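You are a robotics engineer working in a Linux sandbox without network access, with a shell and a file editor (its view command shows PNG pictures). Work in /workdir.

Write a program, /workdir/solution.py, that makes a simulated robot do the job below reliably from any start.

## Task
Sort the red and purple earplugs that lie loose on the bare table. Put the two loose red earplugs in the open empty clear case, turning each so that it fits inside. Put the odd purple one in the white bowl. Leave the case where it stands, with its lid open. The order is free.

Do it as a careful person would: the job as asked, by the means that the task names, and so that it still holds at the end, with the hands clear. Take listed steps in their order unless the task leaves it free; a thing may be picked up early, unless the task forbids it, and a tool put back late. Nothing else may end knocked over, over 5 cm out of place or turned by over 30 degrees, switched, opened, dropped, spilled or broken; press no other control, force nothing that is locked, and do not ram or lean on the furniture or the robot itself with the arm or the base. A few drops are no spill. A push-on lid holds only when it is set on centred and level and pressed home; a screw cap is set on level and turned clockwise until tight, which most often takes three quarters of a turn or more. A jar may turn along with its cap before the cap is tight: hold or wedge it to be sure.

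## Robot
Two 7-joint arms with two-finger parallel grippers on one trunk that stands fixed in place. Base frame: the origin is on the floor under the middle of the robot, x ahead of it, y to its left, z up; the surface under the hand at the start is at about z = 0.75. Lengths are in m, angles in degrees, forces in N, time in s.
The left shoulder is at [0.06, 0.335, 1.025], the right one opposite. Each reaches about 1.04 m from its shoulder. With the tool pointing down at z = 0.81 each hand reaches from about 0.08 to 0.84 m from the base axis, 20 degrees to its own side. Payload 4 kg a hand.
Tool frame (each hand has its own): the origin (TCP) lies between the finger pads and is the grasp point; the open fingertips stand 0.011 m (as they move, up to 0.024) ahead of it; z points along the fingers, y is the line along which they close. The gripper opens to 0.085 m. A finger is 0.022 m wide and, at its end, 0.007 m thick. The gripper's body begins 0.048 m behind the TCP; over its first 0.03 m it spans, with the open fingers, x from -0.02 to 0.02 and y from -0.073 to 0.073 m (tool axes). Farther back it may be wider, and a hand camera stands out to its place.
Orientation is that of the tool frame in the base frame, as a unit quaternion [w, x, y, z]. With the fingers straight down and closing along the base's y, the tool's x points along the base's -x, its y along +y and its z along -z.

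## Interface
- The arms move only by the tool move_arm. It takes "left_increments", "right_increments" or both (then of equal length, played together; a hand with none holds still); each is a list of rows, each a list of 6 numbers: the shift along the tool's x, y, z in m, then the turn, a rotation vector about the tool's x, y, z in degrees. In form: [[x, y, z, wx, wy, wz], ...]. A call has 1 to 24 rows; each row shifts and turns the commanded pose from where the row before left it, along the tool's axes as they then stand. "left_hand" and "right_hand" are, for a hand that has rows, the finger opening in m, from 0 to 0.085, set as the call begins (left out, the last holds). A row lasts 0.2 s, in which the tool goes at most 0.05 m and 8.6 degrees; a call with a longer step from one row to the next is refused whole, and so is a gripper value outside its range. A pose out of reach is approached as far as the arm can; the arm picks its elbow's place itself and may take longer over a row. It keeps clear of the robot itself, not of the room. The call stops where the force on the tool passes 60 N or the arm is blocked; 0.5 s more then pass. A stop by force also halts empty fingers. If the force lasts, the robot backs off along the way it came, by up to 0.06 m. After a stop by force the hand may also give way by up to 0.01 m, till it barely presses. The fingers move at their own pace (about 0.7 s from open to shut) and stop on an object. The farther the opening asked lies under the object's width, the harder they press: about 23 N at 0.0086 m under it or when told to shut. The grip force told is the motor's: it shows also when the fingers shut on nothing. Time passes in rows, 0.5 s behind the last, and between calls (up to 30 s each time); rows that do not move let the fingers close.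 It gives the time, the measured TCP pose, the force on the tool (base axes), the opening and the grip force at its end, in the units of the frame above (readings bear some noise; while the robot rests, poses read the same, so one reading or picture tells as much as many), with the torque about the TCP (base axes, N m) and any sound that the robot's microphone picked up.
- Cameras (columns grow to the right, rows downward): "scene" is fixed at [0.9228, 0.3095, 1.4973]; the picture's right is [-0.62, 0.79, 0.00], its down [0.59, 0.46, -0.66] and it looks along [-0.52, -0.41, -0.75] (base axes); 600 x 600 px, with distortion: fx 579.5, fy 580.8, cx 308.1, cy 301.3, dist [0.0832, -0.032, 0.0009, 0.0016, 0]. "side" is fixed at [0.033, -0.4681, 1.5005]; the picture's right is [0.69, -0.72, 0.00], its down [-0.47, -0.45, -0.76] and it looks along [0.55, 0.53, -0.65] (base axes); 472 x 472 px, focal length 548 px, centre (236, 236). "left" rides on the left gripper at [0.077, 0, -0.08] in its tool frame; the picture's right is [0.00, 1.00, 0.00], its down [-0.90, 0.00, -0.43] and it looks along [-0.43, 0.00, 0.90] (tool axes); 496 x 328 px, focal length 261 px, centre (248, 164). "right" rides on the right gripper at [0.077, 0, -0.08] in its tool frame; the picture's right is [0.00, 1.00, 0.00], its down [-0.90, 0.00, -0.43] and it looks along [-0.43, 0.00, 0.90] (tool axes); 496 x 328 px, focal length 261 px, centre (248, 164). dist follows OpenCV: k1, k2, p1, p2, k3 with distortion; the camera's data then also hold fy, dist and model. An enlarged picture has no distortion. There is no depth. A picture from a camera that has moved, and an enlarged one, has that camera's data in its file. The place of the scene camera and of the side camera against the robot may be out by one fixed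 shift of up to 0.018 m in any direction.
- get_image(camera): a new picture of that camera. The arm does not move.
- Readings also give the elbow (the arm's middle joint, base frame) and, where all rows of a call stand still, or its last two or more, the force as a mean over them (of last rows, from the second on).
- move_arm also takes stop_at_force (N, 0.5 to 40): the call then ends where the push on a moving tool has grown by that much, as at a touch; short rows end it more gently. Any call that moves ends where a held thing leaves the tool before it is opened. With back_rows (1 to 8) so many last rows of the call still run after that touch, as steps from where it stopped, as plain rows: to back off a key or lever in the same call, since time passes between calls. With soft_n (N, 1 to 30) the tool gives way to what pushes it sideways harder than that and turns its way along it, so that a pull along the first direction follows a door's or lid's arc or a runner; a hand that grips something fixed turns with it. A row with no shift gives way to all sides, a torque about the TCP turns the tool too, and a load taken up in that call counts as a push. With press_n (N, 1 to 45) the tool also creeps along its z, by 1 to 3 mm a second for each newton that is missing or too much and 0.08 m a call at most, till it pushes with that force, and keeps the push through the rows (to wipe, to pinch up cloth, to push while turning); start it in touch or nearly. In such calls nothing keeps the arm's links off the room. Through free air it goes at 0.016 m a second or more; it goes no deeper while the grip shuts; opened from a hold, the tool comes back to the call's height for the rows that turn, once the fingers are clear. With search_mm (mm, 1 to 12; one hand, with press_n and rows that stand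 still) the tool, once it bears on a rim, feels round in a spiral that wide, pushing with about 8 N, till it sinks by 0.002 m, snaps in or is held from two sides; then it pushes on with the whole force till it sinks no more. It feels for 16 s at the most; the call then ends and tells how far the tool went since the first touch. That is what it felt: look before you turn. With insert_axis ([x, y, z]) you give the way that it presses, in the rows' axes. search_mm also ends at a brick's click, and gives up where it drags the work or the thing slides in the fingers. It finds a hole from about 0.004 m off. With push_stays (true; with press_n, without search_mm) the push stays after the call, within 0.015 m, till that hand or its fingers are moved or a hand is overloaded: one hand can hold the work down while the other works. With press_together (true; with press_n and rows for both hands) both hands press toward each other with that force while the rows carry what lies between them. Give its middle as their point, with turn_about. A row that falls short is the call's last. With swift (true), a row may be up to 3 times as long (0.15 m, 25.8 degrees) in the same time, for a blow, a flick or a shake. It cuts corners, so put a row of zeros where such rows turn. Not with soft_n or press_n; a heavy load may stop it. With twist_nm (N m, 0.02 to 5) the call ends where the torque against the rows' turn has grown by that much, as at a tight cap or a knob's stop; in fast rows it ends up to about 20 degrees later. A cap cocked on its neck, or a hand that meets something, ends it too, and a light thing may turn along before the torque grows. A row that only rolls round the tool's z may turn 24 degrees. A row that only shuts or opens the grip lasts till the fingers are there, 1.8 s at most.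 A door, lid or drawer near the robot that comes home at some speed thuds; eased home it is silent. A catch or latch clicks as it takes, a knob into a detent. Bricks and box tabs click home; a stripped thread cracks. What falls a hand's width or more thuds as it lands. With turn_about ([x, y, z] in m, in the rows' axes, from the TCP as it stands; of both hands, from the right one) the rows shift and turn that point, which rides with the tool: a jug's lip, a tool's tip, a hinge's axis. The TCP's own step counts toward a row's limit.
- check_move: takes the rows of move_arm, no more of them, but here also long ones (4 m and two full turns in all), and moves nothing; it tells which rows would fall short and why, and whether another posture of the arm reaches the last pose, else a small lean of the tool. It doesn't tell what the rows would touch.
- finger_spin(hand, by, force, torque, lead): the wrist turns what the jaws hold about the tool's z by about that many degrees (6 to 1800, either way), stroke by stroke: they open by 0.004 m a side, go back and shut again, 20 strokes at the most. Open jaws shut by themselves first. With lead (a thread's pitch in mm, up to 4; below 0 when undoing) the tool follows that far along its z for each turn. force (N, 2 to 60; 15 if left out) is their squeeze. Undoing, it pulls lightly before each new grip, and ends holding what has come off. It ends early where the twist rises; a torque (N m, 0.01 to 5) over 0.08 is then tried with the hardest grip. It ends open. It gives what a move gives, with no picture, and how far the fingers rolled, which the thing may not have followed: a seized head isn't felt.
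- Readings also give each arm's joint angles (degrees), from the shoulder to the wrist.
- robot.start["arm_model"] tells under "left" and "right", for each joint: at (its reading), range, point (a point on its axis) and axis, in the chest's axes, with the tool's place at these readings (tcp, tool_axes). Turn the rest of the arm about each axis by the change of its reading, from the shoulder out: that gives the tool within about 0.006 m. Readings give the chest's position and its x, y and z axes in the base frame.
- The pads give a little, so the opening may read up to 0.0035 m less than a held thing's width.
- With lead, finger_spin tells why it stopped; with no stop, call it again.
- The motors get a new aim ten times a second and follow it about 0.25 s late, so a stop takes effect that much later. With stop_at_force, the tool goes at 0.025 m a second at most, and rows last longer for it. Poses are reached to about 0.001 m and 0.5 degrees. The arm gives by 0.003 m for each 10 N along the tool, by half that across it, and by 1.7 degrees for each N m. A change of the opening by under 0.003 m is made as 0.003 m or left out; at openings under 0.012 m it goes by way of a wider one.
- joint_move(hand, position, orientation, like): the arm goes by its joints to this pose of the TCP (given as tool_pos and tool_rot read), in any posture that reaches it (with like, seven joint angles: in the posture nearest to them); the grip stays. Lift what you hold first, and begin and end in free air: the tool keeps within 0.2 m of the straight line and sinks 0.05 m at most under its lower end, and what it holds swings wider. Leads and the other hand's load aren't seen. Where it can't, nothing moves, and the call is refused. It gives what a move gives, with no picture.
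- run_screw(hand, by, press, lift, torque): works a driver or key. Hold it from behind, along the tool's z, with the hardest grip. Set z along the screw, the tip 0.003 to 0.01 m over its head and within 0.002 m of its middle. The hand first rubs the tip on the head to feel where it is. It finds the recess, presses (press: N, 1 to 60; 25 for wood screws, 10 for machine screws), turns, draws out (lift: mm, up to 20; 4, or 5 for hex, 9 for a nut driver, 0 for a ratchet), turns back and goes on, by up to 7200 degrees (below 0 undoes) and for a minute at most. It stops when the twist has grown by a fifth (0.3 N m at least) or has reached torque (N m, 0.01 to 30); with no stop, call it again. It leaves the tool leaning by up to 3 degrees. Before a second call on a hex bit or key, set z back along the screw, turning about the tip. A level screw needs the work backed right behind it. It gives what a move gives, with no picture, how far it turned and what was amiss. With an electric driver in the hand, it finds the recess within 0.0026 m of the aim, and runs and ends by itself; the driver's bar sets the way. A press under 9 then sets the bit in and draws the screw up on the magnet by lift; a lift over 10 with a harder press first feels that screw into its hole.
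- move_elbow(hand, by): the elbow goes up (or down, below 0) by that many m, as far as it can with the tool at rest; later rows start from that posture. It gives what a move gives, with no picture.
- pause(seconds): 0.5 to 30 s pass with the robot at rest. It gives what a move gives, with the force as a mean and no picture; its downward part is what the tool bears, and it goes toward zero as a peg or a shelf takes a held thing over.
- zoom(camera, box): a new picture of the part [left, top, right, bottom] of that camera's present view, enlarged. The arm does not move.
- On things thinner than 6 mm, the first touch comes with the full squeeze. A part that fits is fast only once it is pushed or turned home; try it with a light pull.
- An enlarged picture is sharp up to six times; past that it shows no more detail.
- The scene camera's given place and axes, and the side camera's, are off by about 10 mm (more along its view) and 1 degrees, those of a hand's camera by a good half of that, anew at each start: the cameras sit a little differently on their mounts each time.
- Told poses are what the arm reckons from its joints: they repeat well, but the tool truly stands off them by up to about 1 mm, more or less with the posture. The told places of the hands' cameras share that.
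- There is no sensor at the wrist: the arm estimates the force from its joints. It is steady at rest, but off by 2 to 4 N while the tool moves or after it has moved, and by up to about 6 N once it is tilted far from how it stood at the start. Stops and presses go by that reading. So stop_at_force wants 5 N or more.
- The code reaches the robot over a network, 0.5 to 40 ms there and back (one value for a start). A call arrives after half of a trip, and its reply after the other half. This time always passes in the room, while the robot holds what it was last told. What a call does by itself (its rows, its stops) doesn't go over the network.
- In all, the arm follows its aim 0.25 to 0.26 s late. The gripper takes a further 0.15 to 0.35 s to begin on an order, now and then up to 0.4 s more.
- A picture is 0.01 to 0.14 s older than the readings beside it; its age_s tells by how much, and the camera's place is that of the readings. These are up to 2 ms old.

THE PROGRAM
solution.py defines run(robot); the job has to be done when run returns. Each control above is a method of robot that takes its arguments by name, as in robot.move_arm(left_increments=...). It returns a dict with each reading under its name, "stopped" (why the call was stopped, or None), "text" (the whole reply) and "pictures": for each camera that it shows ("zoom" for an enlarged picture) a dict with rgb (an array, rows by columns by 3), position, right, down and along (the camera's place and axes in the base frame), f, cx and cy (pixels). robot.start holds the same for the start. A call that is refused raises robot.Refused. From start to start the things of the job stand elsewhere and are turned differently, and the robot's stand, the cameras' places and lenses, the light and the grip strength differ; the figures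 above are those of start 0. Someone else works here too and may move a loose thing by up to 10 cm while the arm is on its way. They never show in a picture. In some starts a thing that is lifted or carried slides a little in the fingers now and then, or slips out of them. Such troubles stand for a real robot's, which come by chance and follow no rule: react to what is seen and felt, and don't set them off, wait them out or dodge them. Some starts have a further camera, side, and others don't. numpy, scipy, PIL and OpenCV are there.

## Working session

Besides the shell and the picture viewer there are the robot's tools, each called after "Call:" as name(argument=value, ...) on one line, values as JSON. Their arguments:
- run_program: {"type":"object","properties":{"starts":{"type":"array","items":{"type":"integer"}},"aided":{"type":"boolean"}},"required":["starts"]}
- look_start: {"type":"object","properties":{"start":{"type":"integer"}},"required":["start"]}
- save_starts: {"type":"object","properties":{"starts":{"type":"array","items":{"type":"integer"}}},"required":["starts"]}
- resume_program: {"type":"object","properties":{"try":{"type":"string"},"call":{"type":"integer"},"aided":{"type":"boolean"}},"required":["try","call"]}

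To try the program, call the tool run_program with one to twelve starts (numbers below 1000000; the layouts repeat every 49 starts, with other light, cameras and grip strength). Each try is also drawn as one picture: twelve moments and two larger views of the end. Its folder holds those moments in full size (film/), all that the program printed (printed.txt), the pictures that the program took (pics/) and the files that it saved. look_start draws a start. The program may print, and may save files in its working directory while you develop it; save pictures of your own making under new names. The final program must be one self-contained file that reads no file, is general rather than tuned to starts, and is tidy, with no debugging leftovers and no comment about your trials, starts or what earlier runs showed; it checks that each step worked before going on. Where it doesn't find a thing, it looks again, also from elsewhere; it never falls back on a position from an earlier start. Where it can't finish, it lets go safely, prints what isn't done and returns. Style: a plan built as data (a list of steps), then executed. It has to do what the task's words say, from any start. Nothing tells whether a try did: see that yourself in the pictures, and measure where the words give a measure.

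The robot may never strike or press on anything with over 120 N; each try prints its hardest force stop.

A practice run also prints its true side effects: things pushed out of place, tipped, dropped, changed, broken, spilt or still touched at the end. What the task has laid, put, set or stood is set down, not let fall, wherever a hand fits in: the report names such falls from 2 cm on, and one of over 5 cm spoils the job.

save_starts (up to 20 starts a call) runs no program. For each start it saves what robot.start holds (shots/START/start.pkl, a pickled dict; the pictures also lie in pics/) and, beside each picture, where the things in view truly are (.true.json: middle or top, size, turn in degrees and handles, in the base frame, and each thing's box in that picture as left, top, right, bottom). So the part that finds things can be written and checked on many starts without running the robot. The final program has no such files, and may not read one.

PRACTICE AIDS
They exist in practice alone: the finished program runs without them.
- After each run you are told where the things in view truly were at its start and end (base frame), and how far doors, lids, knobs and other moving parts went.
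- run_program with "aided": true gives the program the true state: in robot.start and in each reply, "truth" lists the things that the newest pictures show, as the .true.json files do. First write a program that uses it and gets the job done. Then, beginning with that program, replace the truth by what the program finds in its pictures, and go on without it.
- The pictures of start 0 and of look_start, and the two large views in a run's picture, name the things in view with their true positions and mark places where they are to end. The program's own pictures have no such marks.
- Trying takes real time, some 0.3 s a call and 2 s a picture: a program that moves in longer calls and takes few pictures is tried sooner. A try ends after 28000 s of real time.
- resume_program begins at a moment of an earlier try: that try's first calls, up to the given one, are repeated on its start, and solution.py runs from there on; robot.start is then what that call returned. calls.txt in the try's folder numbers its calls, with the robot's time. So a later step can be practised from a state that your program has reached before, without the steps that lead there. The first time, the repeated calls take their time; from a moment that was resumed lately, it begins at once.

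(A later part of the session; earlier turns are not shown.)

```bash
cd /workdir && cat dev/build.sh && dev/build.sh final && wc solution.py && python3 -m pyflakes solution.py; sed -n 1,420p solution.py
```

```text
#!/bin/bash
cd /workdir
if [ "$1" = final ]; then
  cat dev/p1_see.py dev/p2_hand.py dev/p3_job.py | grep -vE '^\s*(debug|keep)\(' > solution.py
else
  cat dev/p1_see.py dev/p2_hand.py dev/p3_job.py dev/p0_debug.py $1 > solution.py
fi
cp solution.py dev/lib.py; python3 -m py_compile solution.py; python3 -m pyflakes solution.py 2>/dev/null; wc -l solution.py
1296 solution.py
 1296  7046 60617 solution.py
"""Sort the loose earplugs: the two red ones into the open clear case, the purple one into the white bowl.

The fixed cameras give a rough map of the table. The hand cameras, whose mounts are calibrated on an
earplug, give the exact places just before each grip and each release. Lengths are in m, angles in degrees.
"""
from contextlib import suppress
from copy import copy
from dataclasses import dataclass, field, replace
from functools import cached_property
from itertools import product

import cv2
import numpy as np
from scipy import ndimage, optimize
from scipy.spatial.transform import Rotation

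TABLE = 0.75
WORK_AREA = ((0.30, -0.55), (1.00, 0.55))

PLUG_RADIUS = 0.0055
PLUG_LEVEL = TABLE + PLUG_RADIUS
PLUG_PROFILE = ((-0.0116, 0.0055), (-0.004, 0.0055), (0.003, 0.0052), (0.007, 0.0047),
                (0.0095, 0.0037), (0.011, 0.0025), (0.0116, 0.0008))  # (along the axis, radius)
OUTLINE_BLUR = 0.45  # mm by which a patch of colour spreads beyond the thing, in a picture of usual sharpness

CASE_FLOOR = TABLE + 0.0015
CASE_RIM = TABLE + 0.0107
CASE_HALF = 0.0165  # from the middle to the centre line of the rim
CASE_WALL = 0.0015
CASE_CORNER = 0.0068
CASE_HINGE = 0.018
LID_OPEN = 145.0
PACKED_LEVEL = CASE_FLOOR + PLUG_RADIUS
PACKED_TOP = PACKED_LEVEL + PLUG_RADIUS

BOWL_RADIUS = 0.059
BOWL_RIM = TABLE + 0.046
BOWL_FLOOR = TABLE + 0.0065


class Setback(Exception):
    """A step did not work out as it should."""


# ---------------------------------------------------------------- geometry

def heading(angle):
    return np.array([np.cos(np.radians(angle)), np.sin(np.radians(angle))])


def bearing(vector):
    return float(np.degrees(np.arctan2(vector[1], vector[0])))


def wrap(angle, period=360.0):
    return (angle + period / 2) % period - period / 2


def gap(a, b):
    """Distance between two points, seen from above."""
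    return float(np.hypot(a[0] - b[0], a[1] - b[1]))


def turn(yaw, pitch=0.0):
    (cy, sy), (cp, sp) = heading(yaw), heading(pitch)
    return np.array([[cy * cp, -sy, -cy * sp], [sy * cp, cy, -sy * sp], [sp, 0.0, cp]])


def elevation(direction):
    return float(np.degrees(np.arctan2(direction[2], np.hypot(direction[0], direction[1]))))


def circle(radius, count):
    return radius * heading(np.arange(count) * 360.0 / count).T


def at_height(xy, z):
    xy = np.asarray(xy, float)[..., :2]
    return np.concatenate([xy, np.full(xy.shape[:-1] + (1,), z)], axis=-1)


def rounded_square(half, corner):
    """Points round a square with rounded corners, and their outward normals."""
    flat = half - corner
    bends = heading(np.array([15.0, 45.0, 75.0])).T
    points = np.vstack([[[half, y] for y in np.linspace(-flat, flat, 7)], flat + corner * bends])
    normals = np.vstack([[[1.0, 0.0]] * 7, bends])
    quarters = [turn(angle)[:2, :2].T for angle in (0, 90, 180, 270)]
    return np.vstack([points @ q for q in quarters]), np.vstack([normals @ q for q in quarters])


RIM_POINTS, RIM_NORMALS = rounded_square(CASE_HALF, CASE_CORNER)
PLUG_POINTS = np.array([[x, *yz] for x, radius in PLUG_PROFILE for yz in circle(radius, 20)])
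OUTLINE_NORMALS = circle(1.0, 48)


@dataclass
class Plug:
    colour: str
    centre: np.ndarray
    yaw: float
    pitch: float = 0.0
    bare: float = 1.0  # share of its surroundings that is bare table
    vivid: float = 1.0  # share of it that shows the full colour
    size: float = 1.0  # its area in the picture, in plugs

    @property
    def axis(self):
        return turn(self.yaw, self.pitch)[:, 0]

    @property
    def doubt(self):
        """0 for a plain plug on the bare table; over 2 for a scrap of colour or one wrapped in plastic."""
        return (max(0.0, 1 - self.bare / 0.4) + 4 * max(0.0, 0.65 - self.vivid)
                + 3 * max(0.0, abs(np.log(self.size / 1.1)) - 0.25))

    def lying_at(self, level):
        return replace(self, centre=at_height(self.centre, level), pitch=0.0)

    def points(self):
        return self.centre + PLUG_POINTS @ turn(self.yaw, self.pitch).T

    def spine(self):
        """Points on the axis, along the thick part."""
        return self.centre + np.linspace(-0.010, 0.007, 12)[:, None] * self.axis

    def top(self, points, margin):
        """Height of the plug under each point; 0 beside it."""
        spine = self.spine()
        beside = np.linalg.norm(points[:, None, :2] - spine[:, :2], axis=2)
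        return np.where(beside < PLUG_RADIUS + margin, spine[:, 2] + PLUG_RADIUS, 0.0).max(axis=1)


@dataclass
class Case:
    """The open case; yaw points from its middle to the hinge."""
    centre: np.ndarray
    yaw: float
    score: float = 0.0

    def world(self, local):
        return local @ turn(self.yaw).T + at_height(self.centre, 0.0)

    def local(self, points):
        return (points - at_height(self.centre, 0.0)) @ turn(self.yaw)

    def rim(self, outward=0.0):
        return self.world(at_height(RIM_POINTS + outward * RIM_NORMALS, CASE_RIM))

    def lid(self, outward=0.0):
        x, y = (RIM_POINTS + outward * RIM_NORMALS).T
        run, rise = heading(180.0 - LID_OPEN)
        reach = CASE_HINGE - x
        return self.world(np.column_stack([CASE_HINGE + run * reach, y, CASE_RIM - 0.0007 + rise * reach]))

    def inward(self, point):
        """The level direction that leads from the wall nearest to the point into the case."""
        local = self.local(point)[:2]
        core = CASE_HALF - CASE_CORNER
        return at_height(heading(self.yaw + bearing(np.clip(local, -core, core) - 1.001 * local)), 0.0)

    def room(self, points):
        """Distance of each point from the wall's inner face, seen from above; below 0 beyond it."""
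        beyond = np.abs(self.local(points)[:, :2]) - (CASE_HALF - CASE_CORNER)
        from_core = np.linalg.norm(np.maximum(beyond, 0.0), axis=1) + np.minimum(beyond.max(axis=1), 0.0)
        return CASE_CORNER - CASE_WALL / 2 - from_core

    def top(self, points, margin):
        """Height of the floor, the rim or the lid under each point; 0 beside the case."""
        room = self.room(points)
        box = np.select([room > margin, room > -CASE_WALL - margin], [CASE_FLOOR, CASE_RIM], 0.0)
        x, y, _ = self.local(points).T
        run, rise = heading(180.0 - LID_OPEN)
        out = x - CASE_HINGE + margin
        over_lid = (out > 0) & (out < 2 * (CASE_HINGE * run + margin)) & (np.abs(y) < CASE_HINGE + margin)
        return np.where(over_lid, CASE_RIM + out * rise / run, box)

    def holds(self, plug, tolerance):
        """Whether the plug lies within the walls and stands no higher than one flat on the floor."""
        points = plug.points()
        return self.room(points).min() > -0.002 and points[:, 2].max() < PACKED_TOP + tolerance


# ---------------------------------------------------------------- seeing

class View:
    """A picture together with the camera that took it."""

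    def __init__(self, picture):
        self.rgb = picture.get("rgb")
        self.position = np.array(picture["position"], float)
        self.axes = np.array([picture["right"], picture["down"], picture["along"]], float)
        self.focal = np.array([picture["f"], picture.get("fy", picture["f"])], float)
        self.middle = np.array([picture["cx"], picture["cy"]], float) - 0.5
        self.distortion = np.array(picture.get("dist", np.zeros(5)), float)

    def placed(self, position, axes):
        view = copy(self)
        view.position, view.axes = position, axes
        return view

    def project(self, points):
        local = (np.asarray(points, float) - self.position) @ self.axes.T
        plane = local[..., :2] / np.maximum(local[..., 2:], 1e-3)
        if self.distortion.any():
            k1, k2, p1, p2, k3 = self.distortion
            x, y = plane[..., 0], plane[..., 1]
            r2 = np.minimum(x * x + y * y, 1.0)
            swell = 1 + r2 * (k1 + r2 * (k2 + r2 * k3))
            plane = np.stack([x * swell + 2 * p1 * x * y + p2 * (r2 + 2 * x * x),
                              y * swell + p1 * (r2 + 2 * y * y) + 2 * p2 * x * y], axis=-1)
        return plane * self.focal + self.middle

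    def rays(self, pixels):
        plane = (np.asarray(pixels, float).reshape(-1, 2) - self.middle) / self.focal
        if self.distortion.any():
            plane = cv2.undistortPoints(plane[:, None], np.eye(3), self.distortion)[:, 0]
        return at_height(plane, 1.0) @ self.axes

    def ground(self, pixels, z):
        """Where the rays through these pixels meet the level z."""
        rays = self.rays(pixels)
        return self.position + rays * (z - self.position[2]) / np.minimum(rays[:, 2:], -1e-3)

    def pixel_size(self, point):
        return float((np.asarray(point) - self.position) @ self.axes[2]) / self.focal[0]

    def sees(self, points, margin=0.0):
        pixels = self.project(points)
        return np.all((pixels >= margin) & (pixels <= np.array(self.rgb.shape[1::-1]) - 1 - margin), axis=-1)

    def sample(self, image, points):
        """Values of an image of this view at points in space; NaN outside the picture."""
        pixels = self.project(points)
        return ndimage.map_coordinates(image, [pixels[..., 1], pixels[..., 0]], order=1, cval=np.nan)

    @cached_property
    def smooth(self):
        return cv2.GaussianBlur(self.rgb.astype(np.float32), (0, 0), 0.8)

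    @cached_property
    def chroma(self):
        """log(R/G) and log(B/G), which shade and exposure leave nearly unchanged."""
        log = np.log(self.smooth + 2.0)
        return log[..., 0] - log[..., 1], log[..., 2] - log[..., 1]

    @cached_property
    def wood(self):
        """1 where the picture shows the yellow table top."""
        red, blue = self.chroma
        return ((blue < -0.3) & (red > -0.1) & (red < 0.45) & (self.smooth[..., 1] > 12)).astype(np.float32)

    def paint(self, colour):
        """Masks of the sure core and of the whole extent of things in this earplug colour."""
        red, blue = self.chroma
        if colour == "red":
            tint = red + 0.35 * blue
            core, extent = (tint > 0.52) & (blue > -0.15), (tint > 0.36) & (blue > -0.6)
        else:
            tint = blue + 0.9 * red
            core = (tint > 0.3) & (blue > 0.26) & (red < 0.3) & (red > -0.15)
            extent = (tint > 0.15) & (blue > -0.2) & (red < 0.45) & (red > -0.15)
        lit = self.smooth.max(axis=2)
        return core & (lit > 14), extent & (lit > 6)

    def blobs(self, colour):
        """Pixel lists of the connected patches in this colour."""
        core, extent = self.paint(colour)
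        extent = cv2.morphologyEx(extent.astype(np.uint8), cv2.MORPH_OPEN, np.ones((3, 3), np.uint8))
        labels, _ = ndimage.label(extent)
        found = []
        for label, box in enumerate(ndimage.find_objects(labels), 1):
            patch = labels[box] == label
            if (patch & core[box]).sum() >= max(4, 0.12 * patch.sum()):
                rows, columns = np.nonzero(ndimage.binary_fill_holes(patch))
                found.append(np.column_stack([columns + box[1].start, rows + box[0].start]))
        return found


def table_grid(low, high, step, z):
    x, y = np.meshgrid(np.arange(low[0], high[0], step), np.arange(low[1], high[1], step))
    return at_height(np.stack([x, y], axis=-1), z)


def in_work_area(point):
    low, high = WORK_AREA
    return low[0] < point[0] < high[0] and low[1] < point[1] < high[1]


def best_peaks(score, count, spacing):
    peaks = np.argwhere((score == ndimage.maximum_filter(score, spacing)) & (score > 0))
    return [tuple(peak) for peak in peaks[np.argsort(-score[tuple(peaks.T)])[:count]]]


def rough_plug(view, pixels, colour, z):
    """A patch read as one plug whose axis lies at the level z."""
    spots = view.ground(pixels, z)
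    centre = spots.mean(axis=0)
    spread = np.cov(spots[:, :2].T)
    plug = Plug(colour, centre, bearing(np.linalg.eigh(spread)[1][:, 1]))
    outline = cv2.convexHull(view.project(plug.points()).astype(np.float32))
    plug.size = len(pixels) / max(cv2.contourArea(outline), 1.0)
    around = view.sample(view.wood, at_height(centre[:2] + np.vstack([circle(r, 24) for r in (0.02, 0.026)]), z))
    plug.bare = float(np.nanmean(around)) if np.isfinite(around).any() else 0.0
    plug.vivid = float(view.paint(colour)[0][pixels[:, 1], pixels[:, 0]].mean())
    return plug


def find_plugs(view, colour, z=PLUG_LEVEL):
    """Every patch of this colour in the work area that could be a plug, with its pixels."""
    found = [(rough_plug(view, pixels, colour, z), pixels) for pixels in view.blobs(colour)]
    return [(plug, pixels) for plug, pixels in found if in_work_area(plug.centre) and 0.25 < plug.size < 3.2]


def outline_of(view, pixels):
    """Up to about 80 points on the edge of a patch, less those on the picture's border."""
    mask = np.zeros(view.rgb.shape[:2], np.uint8)
    mask[pixels[:, 1], pixels[:, 0]] = 1
    edge = np.vstack(cv2.findContours(mask, cv2.RETR_EXTERNAL, cv2.CHAIN_APPROX_NONE)[0])[:, 0]
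    edge = edge[::max(1, len(edge) // 80)]
    return edge[np.all((edge > 0) & (edge < np.array(mask.shape[::-1]) - 1), axis=1)].astype(float)


def outline_misfit(view, edge, plugs):
    """Signed distances in mm of edge points from the joint outline of the plugs."""
    distances = []
    for plug in plugs:
        support = (view.project(plug.points()) @ OUTLINE_NORMALS.T).max(axis=0)
        distances.append((edge @ OUTLINE_NORMALS.T - support).max(axis=1) + 0.5)
    return np.min(distances, axis=0) * view.pixel_size(plugs[0].centre) * 1000


def fit_plugs(sightings, guesses, lying=True):
    """Fit the plug shape to (view, pixels) sightings; height and pitch stay as guessed if lying.

    Returns the plugs and the mean misfit of their outline in mm.
    """
    edges = [(view, outline_of(view, pixels)) for view, pixels in sightings]
    free = 3 if lying else 5

    def shaped(values, flips):
        steps = np.pad(values[1:].reshape(len(guesses), free), ((0, 0), (0, 5 - free)))
        return [replace(g, centre=g.centre + s[[0, 1, 3]] / 1000, yaw=g.yaw + flip + 5 * s[2],
                        pitch=(-g.pitch if flip else g.pitch) + 5 * s[4])
                for g, s, flip in zip(guesses, steps, flips)]

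    def misfit(values, flips):
        plugs, blur = shaped(values, flips), OUTLINE_BLUR + 0.1 * values[0]
        return np.concatenate([outline_misfit(view, edge, plugs) - blur for view, edge in edges] + [0.03 * values])

    start = np.full(1 + free * len(guesses), 0.01)
    fits = [(optimize.least_squares(misfit, start, args=(flips,), loss="soft_l1", f_scale=0.3, x_scale=100.0,
                                    max_nfev=30), flips) for flips in product((0, 180), repeat=len(guesses))]
    fit, flips = min(fits, key=lambda pair: pair[0].cost)
    return shaped(fit.x, flips), float(np.abs(fit.fun).mean())


def plugs_near(views, colour, point, radius):
    """The one or two plugs near the point, located in space from several pictures."""
    patches = [find_plugs(view, colour, point[2]) for view in views]
    seeds = [plug.centre for found in patches for plug, _ in found if gap(plug.centre, point) < radius]
    if not seeds:
        return []
    patches = [[(plug, pixels) for plug, pixels in found if any(gap(plug.centre, seed) < 0.015 for seed in seeds)]
               for found in patches]
    if not all(patches):
        raise Setback(f"the {colour} earplug does not show in every picture")
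    sightings = [(view, np.vstack([pixels for _, pixels in found])) for view, found in zip(views, patches)]
    sizes = [sum(plug.size for plug, _ in found) for found in patches]
    view, pixels = sightings[int(np.argmax(sizes))]
    splits = [[pixels]]
    if max(sizes) > 1.55:
        sides = [(pixels - pixels.mean(axis=0)) @ heading(angle) > 0 for angle in (0, 45, 90, 135)]
        splits = [[pixels[side], pixels[~side]] for side in sides]
    fits = [fit_plugs(sightings, [rough_plug(view, part, colour, point[2]) for part in split]) for split in splits]
    plugs, misfit = fit_plugs(sightings, min(fits, key=lambda fit: fit[1])[0], lying=False)
    if misfit > 0.7:
        raise Setback(f"the {colour} earplug does not show clearly")
    return plugs


def find_bowl(view, low, high):
    """Middle of the best round, bowl-sized patch of white, and how well it fits (0 to 1)."""
    step = 0.002
    grid = table_grid(np.subtract(low, 0.08), np.add(high, 0.08), step, BOWL_RIM)
    red, blue = view.chroma
    white = (np.abs(red + 0.05) < 0.22) & (np.abs(blue - 0.03) < 0.3) & (view.smooth[..., 1] > 20)
    white = np.nan_to_num(view.sample(white.astype(np.float32), grid))
    wood = np.nan_to_num(view.sample(view.wood, grid))
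    radius = step * np.hypot(*np.mgrid[-40:41, -40:41])

    def share(image, inner, outer):
        band = ((radius >= inner) & (radius < outer)).astype(np.float32)
        return cv2.filter2D(image, -1, band / band.sum(), borderType=cv2.BORDER_CONSTANT)

    score = (share(white, 0.0, BOWL_RADIUS - 0.01) * share(white, BOWL_RADIUS - 0.01, BOWL_RADIUS)
             * share(wood, BOWL_RADIUS + 0.001, BOWL_RADIUS + 0.011))
    peak = np.unravel_index(score.argmax(), score.shape)
    return at_height(grid[peak], BOWL_FLOOR), float(score[peak])


def rim_image(view, point):
    """Blueness of the picture, in which the clear plastic's edges stand out from the wood."""
    blur = max(0.0004 / view.pixel_size(point), 0.3)
    return cv2.GaussianBlur(np.minimum(view.chroma[1], 0.15), (0, 0), blur)


def ridge(view, image, ring, width):
    """How much bluer the picture is on a ring than on both sides of it; NaN outside the picture."""
    inner, on, outer = view.sample(image, np.stack([ring(-width), ring(0.0), ring(width)]))
    return np.clip(on - 0.5 * (inner + outer) - 0.25 * np.abs(inner - outer), -0.05, 0.3)


def case_score(view, image, case, width, lid_weight):
    rim, lid = (np.nan_to_num(ridge(view, image, ring, width)) for ring in (case.rim, case.lid))
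    weakest_side = rim.reshape(4, -1).mean(axis=1).min()
    return float((0.75 * rim.mean() + 0.25 * weakest_side + lid_weight * lid.mean()) / (1 + lid_weight))
def fit_case(view, guess, lid_weight=0.15, image=None):
python3.13: No module named pyflakes
```

```bash
cd /workdir && sed -n 420,860p solution.py
```

```text
def fit_case(view, guess, lid_weight=0.15, image=None):
    """Move a guess onto the nearest rim in the picture; a rim with no bare table round it scores low."""
    image = rim_image(view, guess.centre) if image is None else image
    narrow = max(0.0017, 1.6 * view.pixel_size(guess.centre))

    def moved(values):
        return Case(guess.centre + [values[0] / 1000, values[1] / 1000, 0.0], guess.yaw + 3 * values[2])

    fit = optimize.minimize(lambda values: -case_score(view, image, moved(values), narrow, lid_weight),
                            np.zeros(3), method="Nelder-Mead",
                            options={"initial_simplex": np.vstack([np.zeros(3), np.eye(3)]),
                                     "xatol": 0.05, "fatol": 1e-4})
    case = moved(fit.x)
    bare = float(np.nan_to_num(view.sample(view.wood, case.rim(0.012)), nan=0.5).mean())
    case.score = -fit.fun * min(1.0, bare / 0.5)
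    return case


def find_cases(view, low, high, count=6):
    """Open cases in this part of the table, the likeliest first."""
    step = 0.001
    grid = table_grid(np.subtract(low, 0.025), np.add(high, 0.025), step, CASE_RIM)
    visible = grid[view.sees(grid)]
    if len(visible) < 2500:
        return []
    grid = table_grid(visible.min(axis=0), visible.max(axis=0), step, CASE_RIM)
    image = rim_image(view, visible.mean(axis=0))
    flat = np.nan_to_num(view.sample(image, grid), nan=0.15)
    lines = np.minimum(cv2.morphologyEx(flat, cv2.MORPH_TOPHAT, np.ones((7, 7), np.uint8)), 0.3)
    yaws = np.arange(0.0, 90.0, 7.5)
    scores = []
    for yaw in yaws:
        kernel = np.zeros((61, 61), np.float32)
        for outward, weight in ((0.0, 1.0), (0.004, -0.6), (-0.007, -0.4)):
            cells = np.round(Case(np.zeros(3), yaw).rim(outward)[:, :2] / step).astype(int) + 30
            np.add.at(kernel, (cells[:, 1], cells[:, 0]), weight / len(cells))
        scores.append(cv2.filter2D(lines, -1, cv2.GaussianBlur(kernel, (0, 0), 0.8)))
    scores = np.array(scores)
    cases = []
    for peak in best_peaks(scores.max(axis=0), count, 11):
        yaw = yaws[scores[(slice(None), *peak)].argmax()]
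        cases += [fit_case(view, Case(grid[peak], yaw + side), 1.0, image) for side in (0, 90, 180, 270)]
    return sorted(cases, key=lambda case: -case.score)


# ---------------------------------------------------------------- moving

TIP_AHEAD = 0.0243  # of the TCP, at small openings
FINGER_WIDTH = 0.022
FINGER_THICKNESS = 0.007
WRIST_BEHIND = 0.334  # the fingertips
ARM_SPAN = 0.722  # from shoulder to wrist, with the elbow still a little bent
TOUCH_FORCE = 8.0
SQUEEZE = 0.007  # the opening asked for a plug that is held by its sides
CLOSING_STEP = 0.0032
TRAVEL_HEIGHT = TABLE + 0.06
PARK = np.array([0.36, 0.48, 1.0])  # of the left hand; the right one is opposite
PARK_EXIT = np.array([0.45, 0.28, 0.95])
PARK_POSTURE = [-20, 10, 0, 105, 0, 65, 20]
CALIBRATION_LOOKS = ((0, (0.03, 0.0, 0.16)), (0, (0.0, 0.08, 0.08)), (75, (0.05, 0.05, 0.07)), (75, (0.0, 0.0, 0.06)),
                     (0, (0.0, 0.0, 0.06)), (-75, (0.0, 0.0, 0.06)), (-75, (0.05, -0.05, 0.07)))  # (yaw, offset)


@dataclass
class Pose:
    """The point between the fingertips, the hand camera's bearing, and the fingers' lean from straight down."""
    tip: np.ndarray
    yaw: float = 0.0
    lean: np.ndarray = field(default_factory=lambda: np.zeros(2))

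    @classmethod
    def from_reading(cls, position, quaternion):
        axes = Rotation.from_quat(np.roll(quaternion, -1)).as_matrix()
        fingers = axes[:, 2]
        way, lean = bearing(fingers), 90.0 + elevation(fingers)
        return cls(position + TIP_AHEAD * fingers, wrap(way + bearing(axes[:, 0] @ turn(way, lean))),
                   lean * heading(way))

    @classmethod
    def tilted(cls, yaw, pitch, roll):
        """At the origin, leaning by pitch about the line along which the fingers close and by roll across it."""
        return cls(np.zeros(3), wrap(yaw), pitch * heading(yaw) + roll * heading(yaw + 90))

    @cached_property
    def axes(self):
        way = bearing(self.lean)
        return turn(way, np.hypot(*self.lean)) @ turn(self.yaw - way) * [1.0, -1.0, -1.0]

    @property
    def tcp(self):
        return self.tip - TIP_AHEAD * self.axes[:, 2]

    def world(self, local):
        return self.tip + np.asarray(local) @ self.axes.T

    def local(self, points):
        return (np.asarray(points) - self.tip) @ self.axes

    def shifted(self, shift):
        return Pose(self.tip + shift, self.yaw, self.lean)

    def under(self, z):
        """How far the lower corner of the fingertips lies under this height."""
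        return max(0.0, z - self.tip[2] + FINGER_WIDTH / 2 * np.hypot(*self.axes[:2, 2]))

    def raised_to(self, z):
        return self.shifted([0.0, 0.0, self.under(z)])

    def backed_up_to(self, z):
        return self.shifted(self.axes[:, 2] * self.under(z) / self.axes[2, 2])


def rows_between(start, end, step):
    """Rows for move_arm that lead straight from one pose to another."""
    a, b = (np.array([*pose.tip, pose.yaw, *pose.lean]) for pose in (start, end))
    count = int(np.ceil(max(np.linalg.norm((b - a)[:3]) / step, np.linalg.norm((b - a)[3:]) / 6.0, 1.0)))
    poses = [Pose(values[:3], values[3], values[4:]) for values in np.linspace(a, b, count + 1)]
    return [[*(p.axes.T @ (q.tcp - p.tcp)).tolist(),
             *Rotation.from_matrix(p.axes.T @ q.axes).as_rotvec(degrees=True).tolist()]
            for p, q in zip(poses, poses[1:])]


class Hand:
    """One arm with its gripper and its camera."""

    REST = [[0.0] * 6] * 2

    def __init__(self, robot, name):
        self.robot, self.name = robot, name
        self.mirror = np.array([1.0, 1.0 if name == "left" else -1.0, 1.0])
        self.reading = robot.start
        self.shoulder = robot.start["chest position"] + self.mirror * [0.06, 0.333, 0.0]
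        self.lens = View(robot.start["pictures"][name])
        self.mount = self.pose.local(self.lens.position), self.lens.axes @ self.pose.axes
        self.calibrated = False
        self.parked = False
        self.asked = self.opening

    @property
    def pose(self):
        return Pose.from_reading(self.reading[f"{self.name}_tool_pos"], self.reading[f"{self.name}_tool_rot"])

    @property
    def opening(self):
        return self.reading[f"{self.name}_gripper_width"]

    @property
    def holding(self):
        return self.reading[f"{self.name}_grip_force"] > 1.0 or self.opening > self.asked + 0.001

    def call(self, control, **arguments):
        try:
            reply = getattr(self.robot, control)(**arguments)
        except self.robot.Refused as refusal:
            raise Setback(f"{control} was refused: {refusal}") from None
        self.reading = {**self.reading, **reply}
        return reply

    def reaches(self, pose):
        return np.linalg.norm(pose.world([0.0, 0.0, -WRIST_BEHIND]) - self.shoulder) < ARM_SPAN

    def leaning(self, point, pose_for):
        """The first of pose_for(lean) that is in reach, as the fingers lean ever farther out toward the point."""
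        poses = (pose_for(lean * heading(bearing(point - self.shoulder))) for lean in range(50))
        pose = next(filter(self.reaches, poses), None)
        if pose is None:
            raise Setback(f"the {self.name} hand cannot reach {point.round(2)}")
        return pose

    def aimed_at(self, point, offset, yaw=0.0, height=TRAVEL_HEIGHT):
        """The most upright pose that has the point at this offset from the fingertips."""
        def pose_for(lean):
            pose = Pose(point, yaw, lean)
            return pose.shifted(-pose.axes @ offset).backed_up_to(height)
        return self.leaning(point, pose_for)

    def above(self, pose, height):
        return self.leaning(pose.tip, lambda lean: Pose(pose.tip, pose.yaw, pose.lean + lean).raised_to(height))

    def play(self, rows, **options):
        """Run the rows; False if they were stopped."""
        return not any(self.call("move_arm", **{f"{self.name}_increments": rows[first:first + 24]},
                                 **options)["stopped"] for first in range(0, len(rows), 24))

    def move(self, *poses, step=0.04, tolerance=0.004):
        """Go through these poses and settle on the last one."""
        self.parked = False
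        for _ in range(3):
            legs = zip((self.pose, *poses), poses)
            if not self.play([row for leg in legs for row in rows_between(*leg, step)] + self.REST):
                raise Setback(f"the {self.name} hand was stopped: {self.reading['stopped']}")
            poses = poses[-1:]
            miss = np.linalg.norm(self.pose.tip - poses[0].tip)
            if miss < tolerance:
                return
        if miss > tolerance + 0.002:
            raise Setback(f"the {self.name} hand fell {1000 * miss:.0f} mm short")

    def travel(self, goal, height=TRAVEL_HEIGHT, **options):
        """Go up to the height, across, and down to the goal."""
        way = [self.above(pose, height) for pose in (self.pose, goal) if pose.under(height) > 0.002]
        if self.parked:
            way.insert(0, Pose(self.mirror * PARK_EXIT))
        self.move(*way, goal, **options)

    def ease_to(self, goal):
        """Go gently, no farther than the first firm touch; returns how far the goal still is."""
        remaining = self.pose.tip - goal.tip
        near = goal.shifted(remaining * min(1.0, 0.006 / np.linalg.norm(remaining)))
        for pose, step in ((near, 0.004), (goal, 0.002)):
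            if not self.play(rows_between(self.pose, pose, step) + self.REST, stop_at_force=TOUCH_FORCE):
                break
        return float(np.linalg.norm(self.pose.tip - goal.tip))

    def set_opening(self, opening):
        self.asked = float(opening)
        self.play(self.REST, **{f"{self.name}_hand": self.asked})

    def close_on(self, width):
        """Close step by step on a thing of about this width, till it is held lightly."""
        for opening in (*np.arange(width - CLOSING_STEP, SQUEEZE + CLOSING_STEP, -CLOSING_STEP), SQUEEZE):
            self.set_opening(opening)
            if self.holding:
                return

    def go_to_park(self):
        self.call("joint_move", hand=self.name, position=(self.mirror * PARK).tolist(),
                  orientation=[0.0, 1.0, 0.0, 0.0], like=PARK_POSTURE)
        self.parked = True

    def withdraw(self):
        if not self.parked:
            self.travel(Pose(self.mirror * PARK_EXIT), tolerance=0.02)
            self.go_to_park()

    def mounted(self, view, pose=None, mount=None):
        pose, (place, axes) = pose or self.pose, mount or self.mount
        return view.placed(pose.world(place), axes @ pose.axes.T)

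    def look(self):
        return self.mounted(View(self.call("get_image", camera=self.name)["pictures"][self.name]))

    def zoom(self, point, radius):
        """An enlarged picture of what lies within the radius round the point."""
        lens = self.mounted(self.lens)
        whole = np.array(lens.rgb.shape[1::-1])
        size = whole * np.clip(2 * radius / abs(lens.pixel_size(point)) / whole[1], 0.2, 1.0)
        corner = np.clip(lens.project(point) - size / 2, 0, whole - size)
        box = [int(edge) for edge in (*corner, *(corner + size))]
        return self.mounted(View(self.call("zoom", camera=self.name, box=box)["pictures"]["zoom"]))

    def calibrate(self, plug):
        """Find out how the camera really sits, from where one plug shows as the hand moves round it."""
        shots = []
        for yaw, offset in CALIBRATION_LOOKS:
            self.travel(self.aimed_at(plug.centre, offset, yaw))
            view = self.zoom(plug.centre, 0.045)
            found = [(gap(seen.centre, plug.centre), pixels.mean(axis=0))
                     for seen, pixels in find_plugs(view, plug.colour) if seen.doubt < 2]
            if not found:
                raise Setback(f"the {plug.colour} earplug is no longer where it was")
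            shots.append((view, self.pose, min(found, key=lambda pair: pair[0])[1]))

        def mount_for(values):
            place, axes = self.mount
            return place + values[:3] / 1000, Rotation.from_rotvec(values[3:6], degrees=True).as_matrix() @ axes

        def misses(values):
            centre, mount = at_height(plug.centre[:2] + values[6:] / 1000, PLUG_LEVEL), mount_for(values)
            views = [(self.mounted(view, pose, mount), pixel) for view, pose, pixel in shots]
            return np.array([(view.project(centre) - pixel) * view.pixel_size(centre) * 1000 for view, pixel in views])

        stiffness = np.array([0.02] * 3 + [0.2] * 3 + [0.0] * 2)
        fit = optimize.least_squares(lambda values: np.append(misses(values), stiffness * values), np.zeros(8),
                                     loss="soft_l1", f_scale=0.3)
        if np.sort(np.linalg.norm(misses(fit.x), axis=1))[-2] > 0.9:
            raise Setback(f"the pictures of the {plug.colour} earplug do not agree")
        self.mount, self.calibrated = mount_for(fit.x), True


# ---------------------------------------------------------------- planning grips, releases and pushes

MAX_YAW = 105.0
GRIP_PLAY = (0.011, 0.0045)  # by which the fingers open wider than the plug: as a rule, and in a tight place
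RELEASE_PLAY = 0.008
CLEARANCE = 0.0017
SLOT_OFFSET = 0.0075


def finger_points(narrow, wide, backs=(0.0, 0.006, 0.012)):
    """Points on the fingers' ends as they go from one opening to another, in tool axes from the fingertips."""
    across = np.linspace(narrow / 2, wide / 2 + FINGER_THICKNESS, 5)
    return np.array([[x, side * y, -back] for x in np.linspace(-FINGER_WIDTH / 2, FINGER_WIDTH / 2, 9)
                     for side, y, back in product((-1, 1), across, backs)])


def gripper_points(opening):
    """Points on the outside of the whole gripper and its camera, in tool axes from the fingertips."""
    half = opening / 2
    levels = ((0.011, half + 0.007, 0.005), (0.011, half + 0.014, 0.019), (0.013, half + 0.014, 0.035),
              (0.018, half + 0.03, 0.046), (0.02, 0.063, 0.085), (0.06, 0.025, 0.09))  # (x, y, way back)
    body = [[i * x, j * y, -back] for x, y, back in levels for i, j in product((-1, 0, 1), repeat=2) if i or j]
    return np.array(body + [[0.095, y, -0.095] for y in (-0.025, 0.025)])


def foremost(points, direction):
    """The middle of those points that lie farthest in the direction."""
    reach = points @ direction
    return points[reach > reach.max() - 0.001].mean(axis=0)


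@dataclass
class Ground:
    """What lies under the fingers: a floor, perhaps with the case and other plugs on it."""
    floor: float
    case: Case = None
    plugs: tuple = ()

    def height(self, points):
        things = [thing for thing in (self.case, *self.plugs) if thing is not None]
        return np.max([np.full(len(points), self.floor)] + [thing.top(points, 0.0012) for thing in things], axis=0)

    def lowest(self, pose, local):
        """The pose moved up or down till these points of the tool just clear the ground."""
        points = pose.world(local)
        return pose.shifted([0.0, 0.0, (self.height(points) + CLEARANCE - points[:, 2]).max()])


@dataclass
class Grip:
    pose: Pose
    width: float  # of the plug, along the line in which the fingers close
    opening: float
    held: Plug  # in tool axes from the fingertips
    square: bool  # whether the plug will lie neatly along the pads
    cost: float


def seen_free(views, points):
    """Whether some picture shows bare table right behind each point."""
    return np.any([view.sample(view.wood, points) > 0.5 for view in views], axis=0)


def grip_choices():
    """(cost, yaw from the plug's axis, pitch, roll, play) of the ways to take a plug, the plainest first."""
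    skews = [(skew, (skew / 10) ** 2) for skew in range(-21, 22, 7)]
    skews += [(skew, 12 + abs(skew - 90) / 6) for skew in range(36, 145, 9)]
    return sorted((cost + abs(pitch) / 10 + (roll / 4) ** 2 + 4 * tight, skew + side, pitch, roll, play)
                  for (skew, cost), side, pitch, roll, (tight, play)
                  in product(skews, (0, 180), range(-42, 43, 3), range(-9, 10, 3), enumerate(GRIP_PLAY)))


def plan_grip(hand, plug, ground, views, misses=()):
    """The best grip on the plug for this hand, or None; grips like the poses that missed are a last resort."""
    best, points = None, plug.points()
    for base_cost, twist, pitch, roll, play in grip_choices():
        if best and best.cost <= base_cost:
            break
        aim = Pose.tilted(plug.yaw + twist, pitch, roll).shifted(plug.centre)
        if abs(aim.yaw) > MAX_YAW or not hand.reaches(aim):
            continue
        base_cost += 20 * sum(gap(miss.tip, aim.tip) < 0.012 and abs(wrap(miss.yaw - aim.yaw, 180)) < 25
                              for miss in misses)
        square = abs(wrap(twist, 180)) < 25
        width = np.ptp(points @ aim.axes[:, 1])
        fingers = finger_points(SQUEEZE, width + play)
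        for slide in (0.0, -0.004, 0.004, -0.008, 0.008):
            pose = ground.lowest(aim.shifted(at_height(slide * heading(aim.yaw), 0.0)), fingers)
            x, _, z = pose.local(plug.spine()).T
            cover = np.clip(-z / 0.0035, 0.0, 1.0) * np.clip((FINGER_WIDTH / 2 - np.abs(x)) / 0.002, 0.0, 1.0)
            hold = cover.mean() if square else cover.min()
            if hold < 0.15 or not hand.reaches(pose):
                continue
            body = pose.world(gripper_points(width + play))
            risk = np.clip((BOWL_RIM + 0.004 - body[:, 2]) / 0.02, 0.0, 1.0) * ~seen_free(views, body)
            cost = base_cost + abs(aim.yaw) / 90 + 5 * (1 - hold) + 100 * abs(slide) + 0.3 * risk.sum()
            if best is None or cost < best.cost:
                axis = plug.axis @ pose.axes * [1, not square, 1]
                held = Plug(plug.colour, pose.local(plug.centre) * [1, 0, 1], bearing(axis), elevation(axis))
                best = Grip(pose, 2 * PLUG_RADIUS if square else width, width + play, held, square, cost)
    return best


def plan_release(hand, grip, places, ground, max_tilt=90, max_lean=45):
    """The best pose that has the held plug just over one of the (point, yaw, cost) places, or None."""
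    held, choices = grip.held, []
    for (point, yaw, extra), side, pitch, roll in product(places, (0, 180), range(-39, 40, 3), range(-21, 22, 3)):
        if abs(wrap(yaw + side + held.yaw)) < MAX_YAW and np.hypot(pitch, roll) < max_lean:
            pose = Pose.tilted(yaw + side + held.yaw, pitch, roll)
            axis = pose.axes @ held.axis
            if abs(elevation(axis)) <= max_tilt:
                cost = extra + abs(pitch) / 15 + abs(roll) / 8 + abs(elevation(axis)) / 6 + abs(pose.yaw) / 180
                choices.append((cost, point, pose.yaw + wrap(yaw - bearing(axis), 180), pitch, roll))
    fingers = finger_points(SQUEEZE, grip.width - 0.002 + RELEASE_PLAY)
    for _, point, *angles in sorted(choices, key=lambda choice: choice[0]):
        pose = Pose.tilted(*angles)
        pose = ground.lowest(pose.shifted(point - pose.axes @ held.centre), fingers)
        pose = pose.shifted([0.0, 0.0, max(0.0, ground.floor + CLEARANCE - pose.world(held.points())[:, 2].min())])
        if hand.reaches(pose):
            return pose
    return None


def plan_push(hand, spot, shift, ground):
    """The pose that has the leading edge of the shut fingers at the spot, as low as a level push by shift allows."""
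    fingers, ends = finger_points(0.0, 0.0), finger_points(0.0, 0.0, backs=[0.0])
    lead = shift / max(np.linalg.norm(shift), 1e-6) - [0.0, 0.0, 1.0]
    choices = []
    for side, pitch, roll in product((0, 90, 180, 270), range(-36, 37, 4), range(-28, 29, 4)):
        pose = Pose.tilted(ground.case.yaw + side, pitch, roll)
        edge = foremost(pose.world(ends), lead)
        pose = pose.shifted(spot - edge)
        pose = ground.lowest(pose, np.vstack([fingers + share * shift @ pose.axes for share in (0.0, 0.5, 1.0)]))
        if abs(pose.yaw) < MAX_YAW and hand.reaches(pose):
            choices.append((1000 * (pose.tip + edge)[2] + np.hypot(pitch, roll) / 10 + abs(pose.yaw) / 90, pose))
    if not choices:
        raise Setback(f"the {hand.name} hand cannot reach into the case")
    return min(choices, key=lambda choice: choice[0])[1]


def free_slots(case, packed):
    """(point, yaw, cost) of the places in the case where the next plug fits best."""
    if not packed:
        return [(case.centre + at_height(side * SLOT_OFFSET * heading(case.yaw + twist + 90), 0.0),
                 case.yaw + twist, twist / 90) for twist in (0, 90) for side in (-1, 1)]
    outline = np.array([[x, y, 0.0] for x in (-0.0116, 0.0116) for y in (-PLUG_RADIUS, PLUG_RADIUS)])
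    neighbour = packed[0].spine()[:, :2]
    slots = []
    for twist, along, aside in product(range(-20, 21, 4), np.arange(-3, 4) / 1000, np.arange(-20, 21) / 2000):
        yaw = packed[0].yaw + twist
        point = case.centre + turn(yaw) @ [along, aside, 0.0]
        spine = point[:2] + np.linspace(-0.009, 0.009, 7)[:, None] * heading(yaw)
        between = np.linalg.norm(spine[:, None] - neighbour, axis=2).min() - 2 * PLUG_RADIUS
        to_wall = case.room(point + outline @ turn(yaw).T).min()
        slots.append((min(between, to_wall) + 0.1 * (between + to_wall) - 0.02 * abs(along), point, yaw))
    _, point, yaw = max(slots, key=lambda slot: slot[0])
    return [(point, yaw, 0.0)]


# ---------------------------------------------------------------- the job
```

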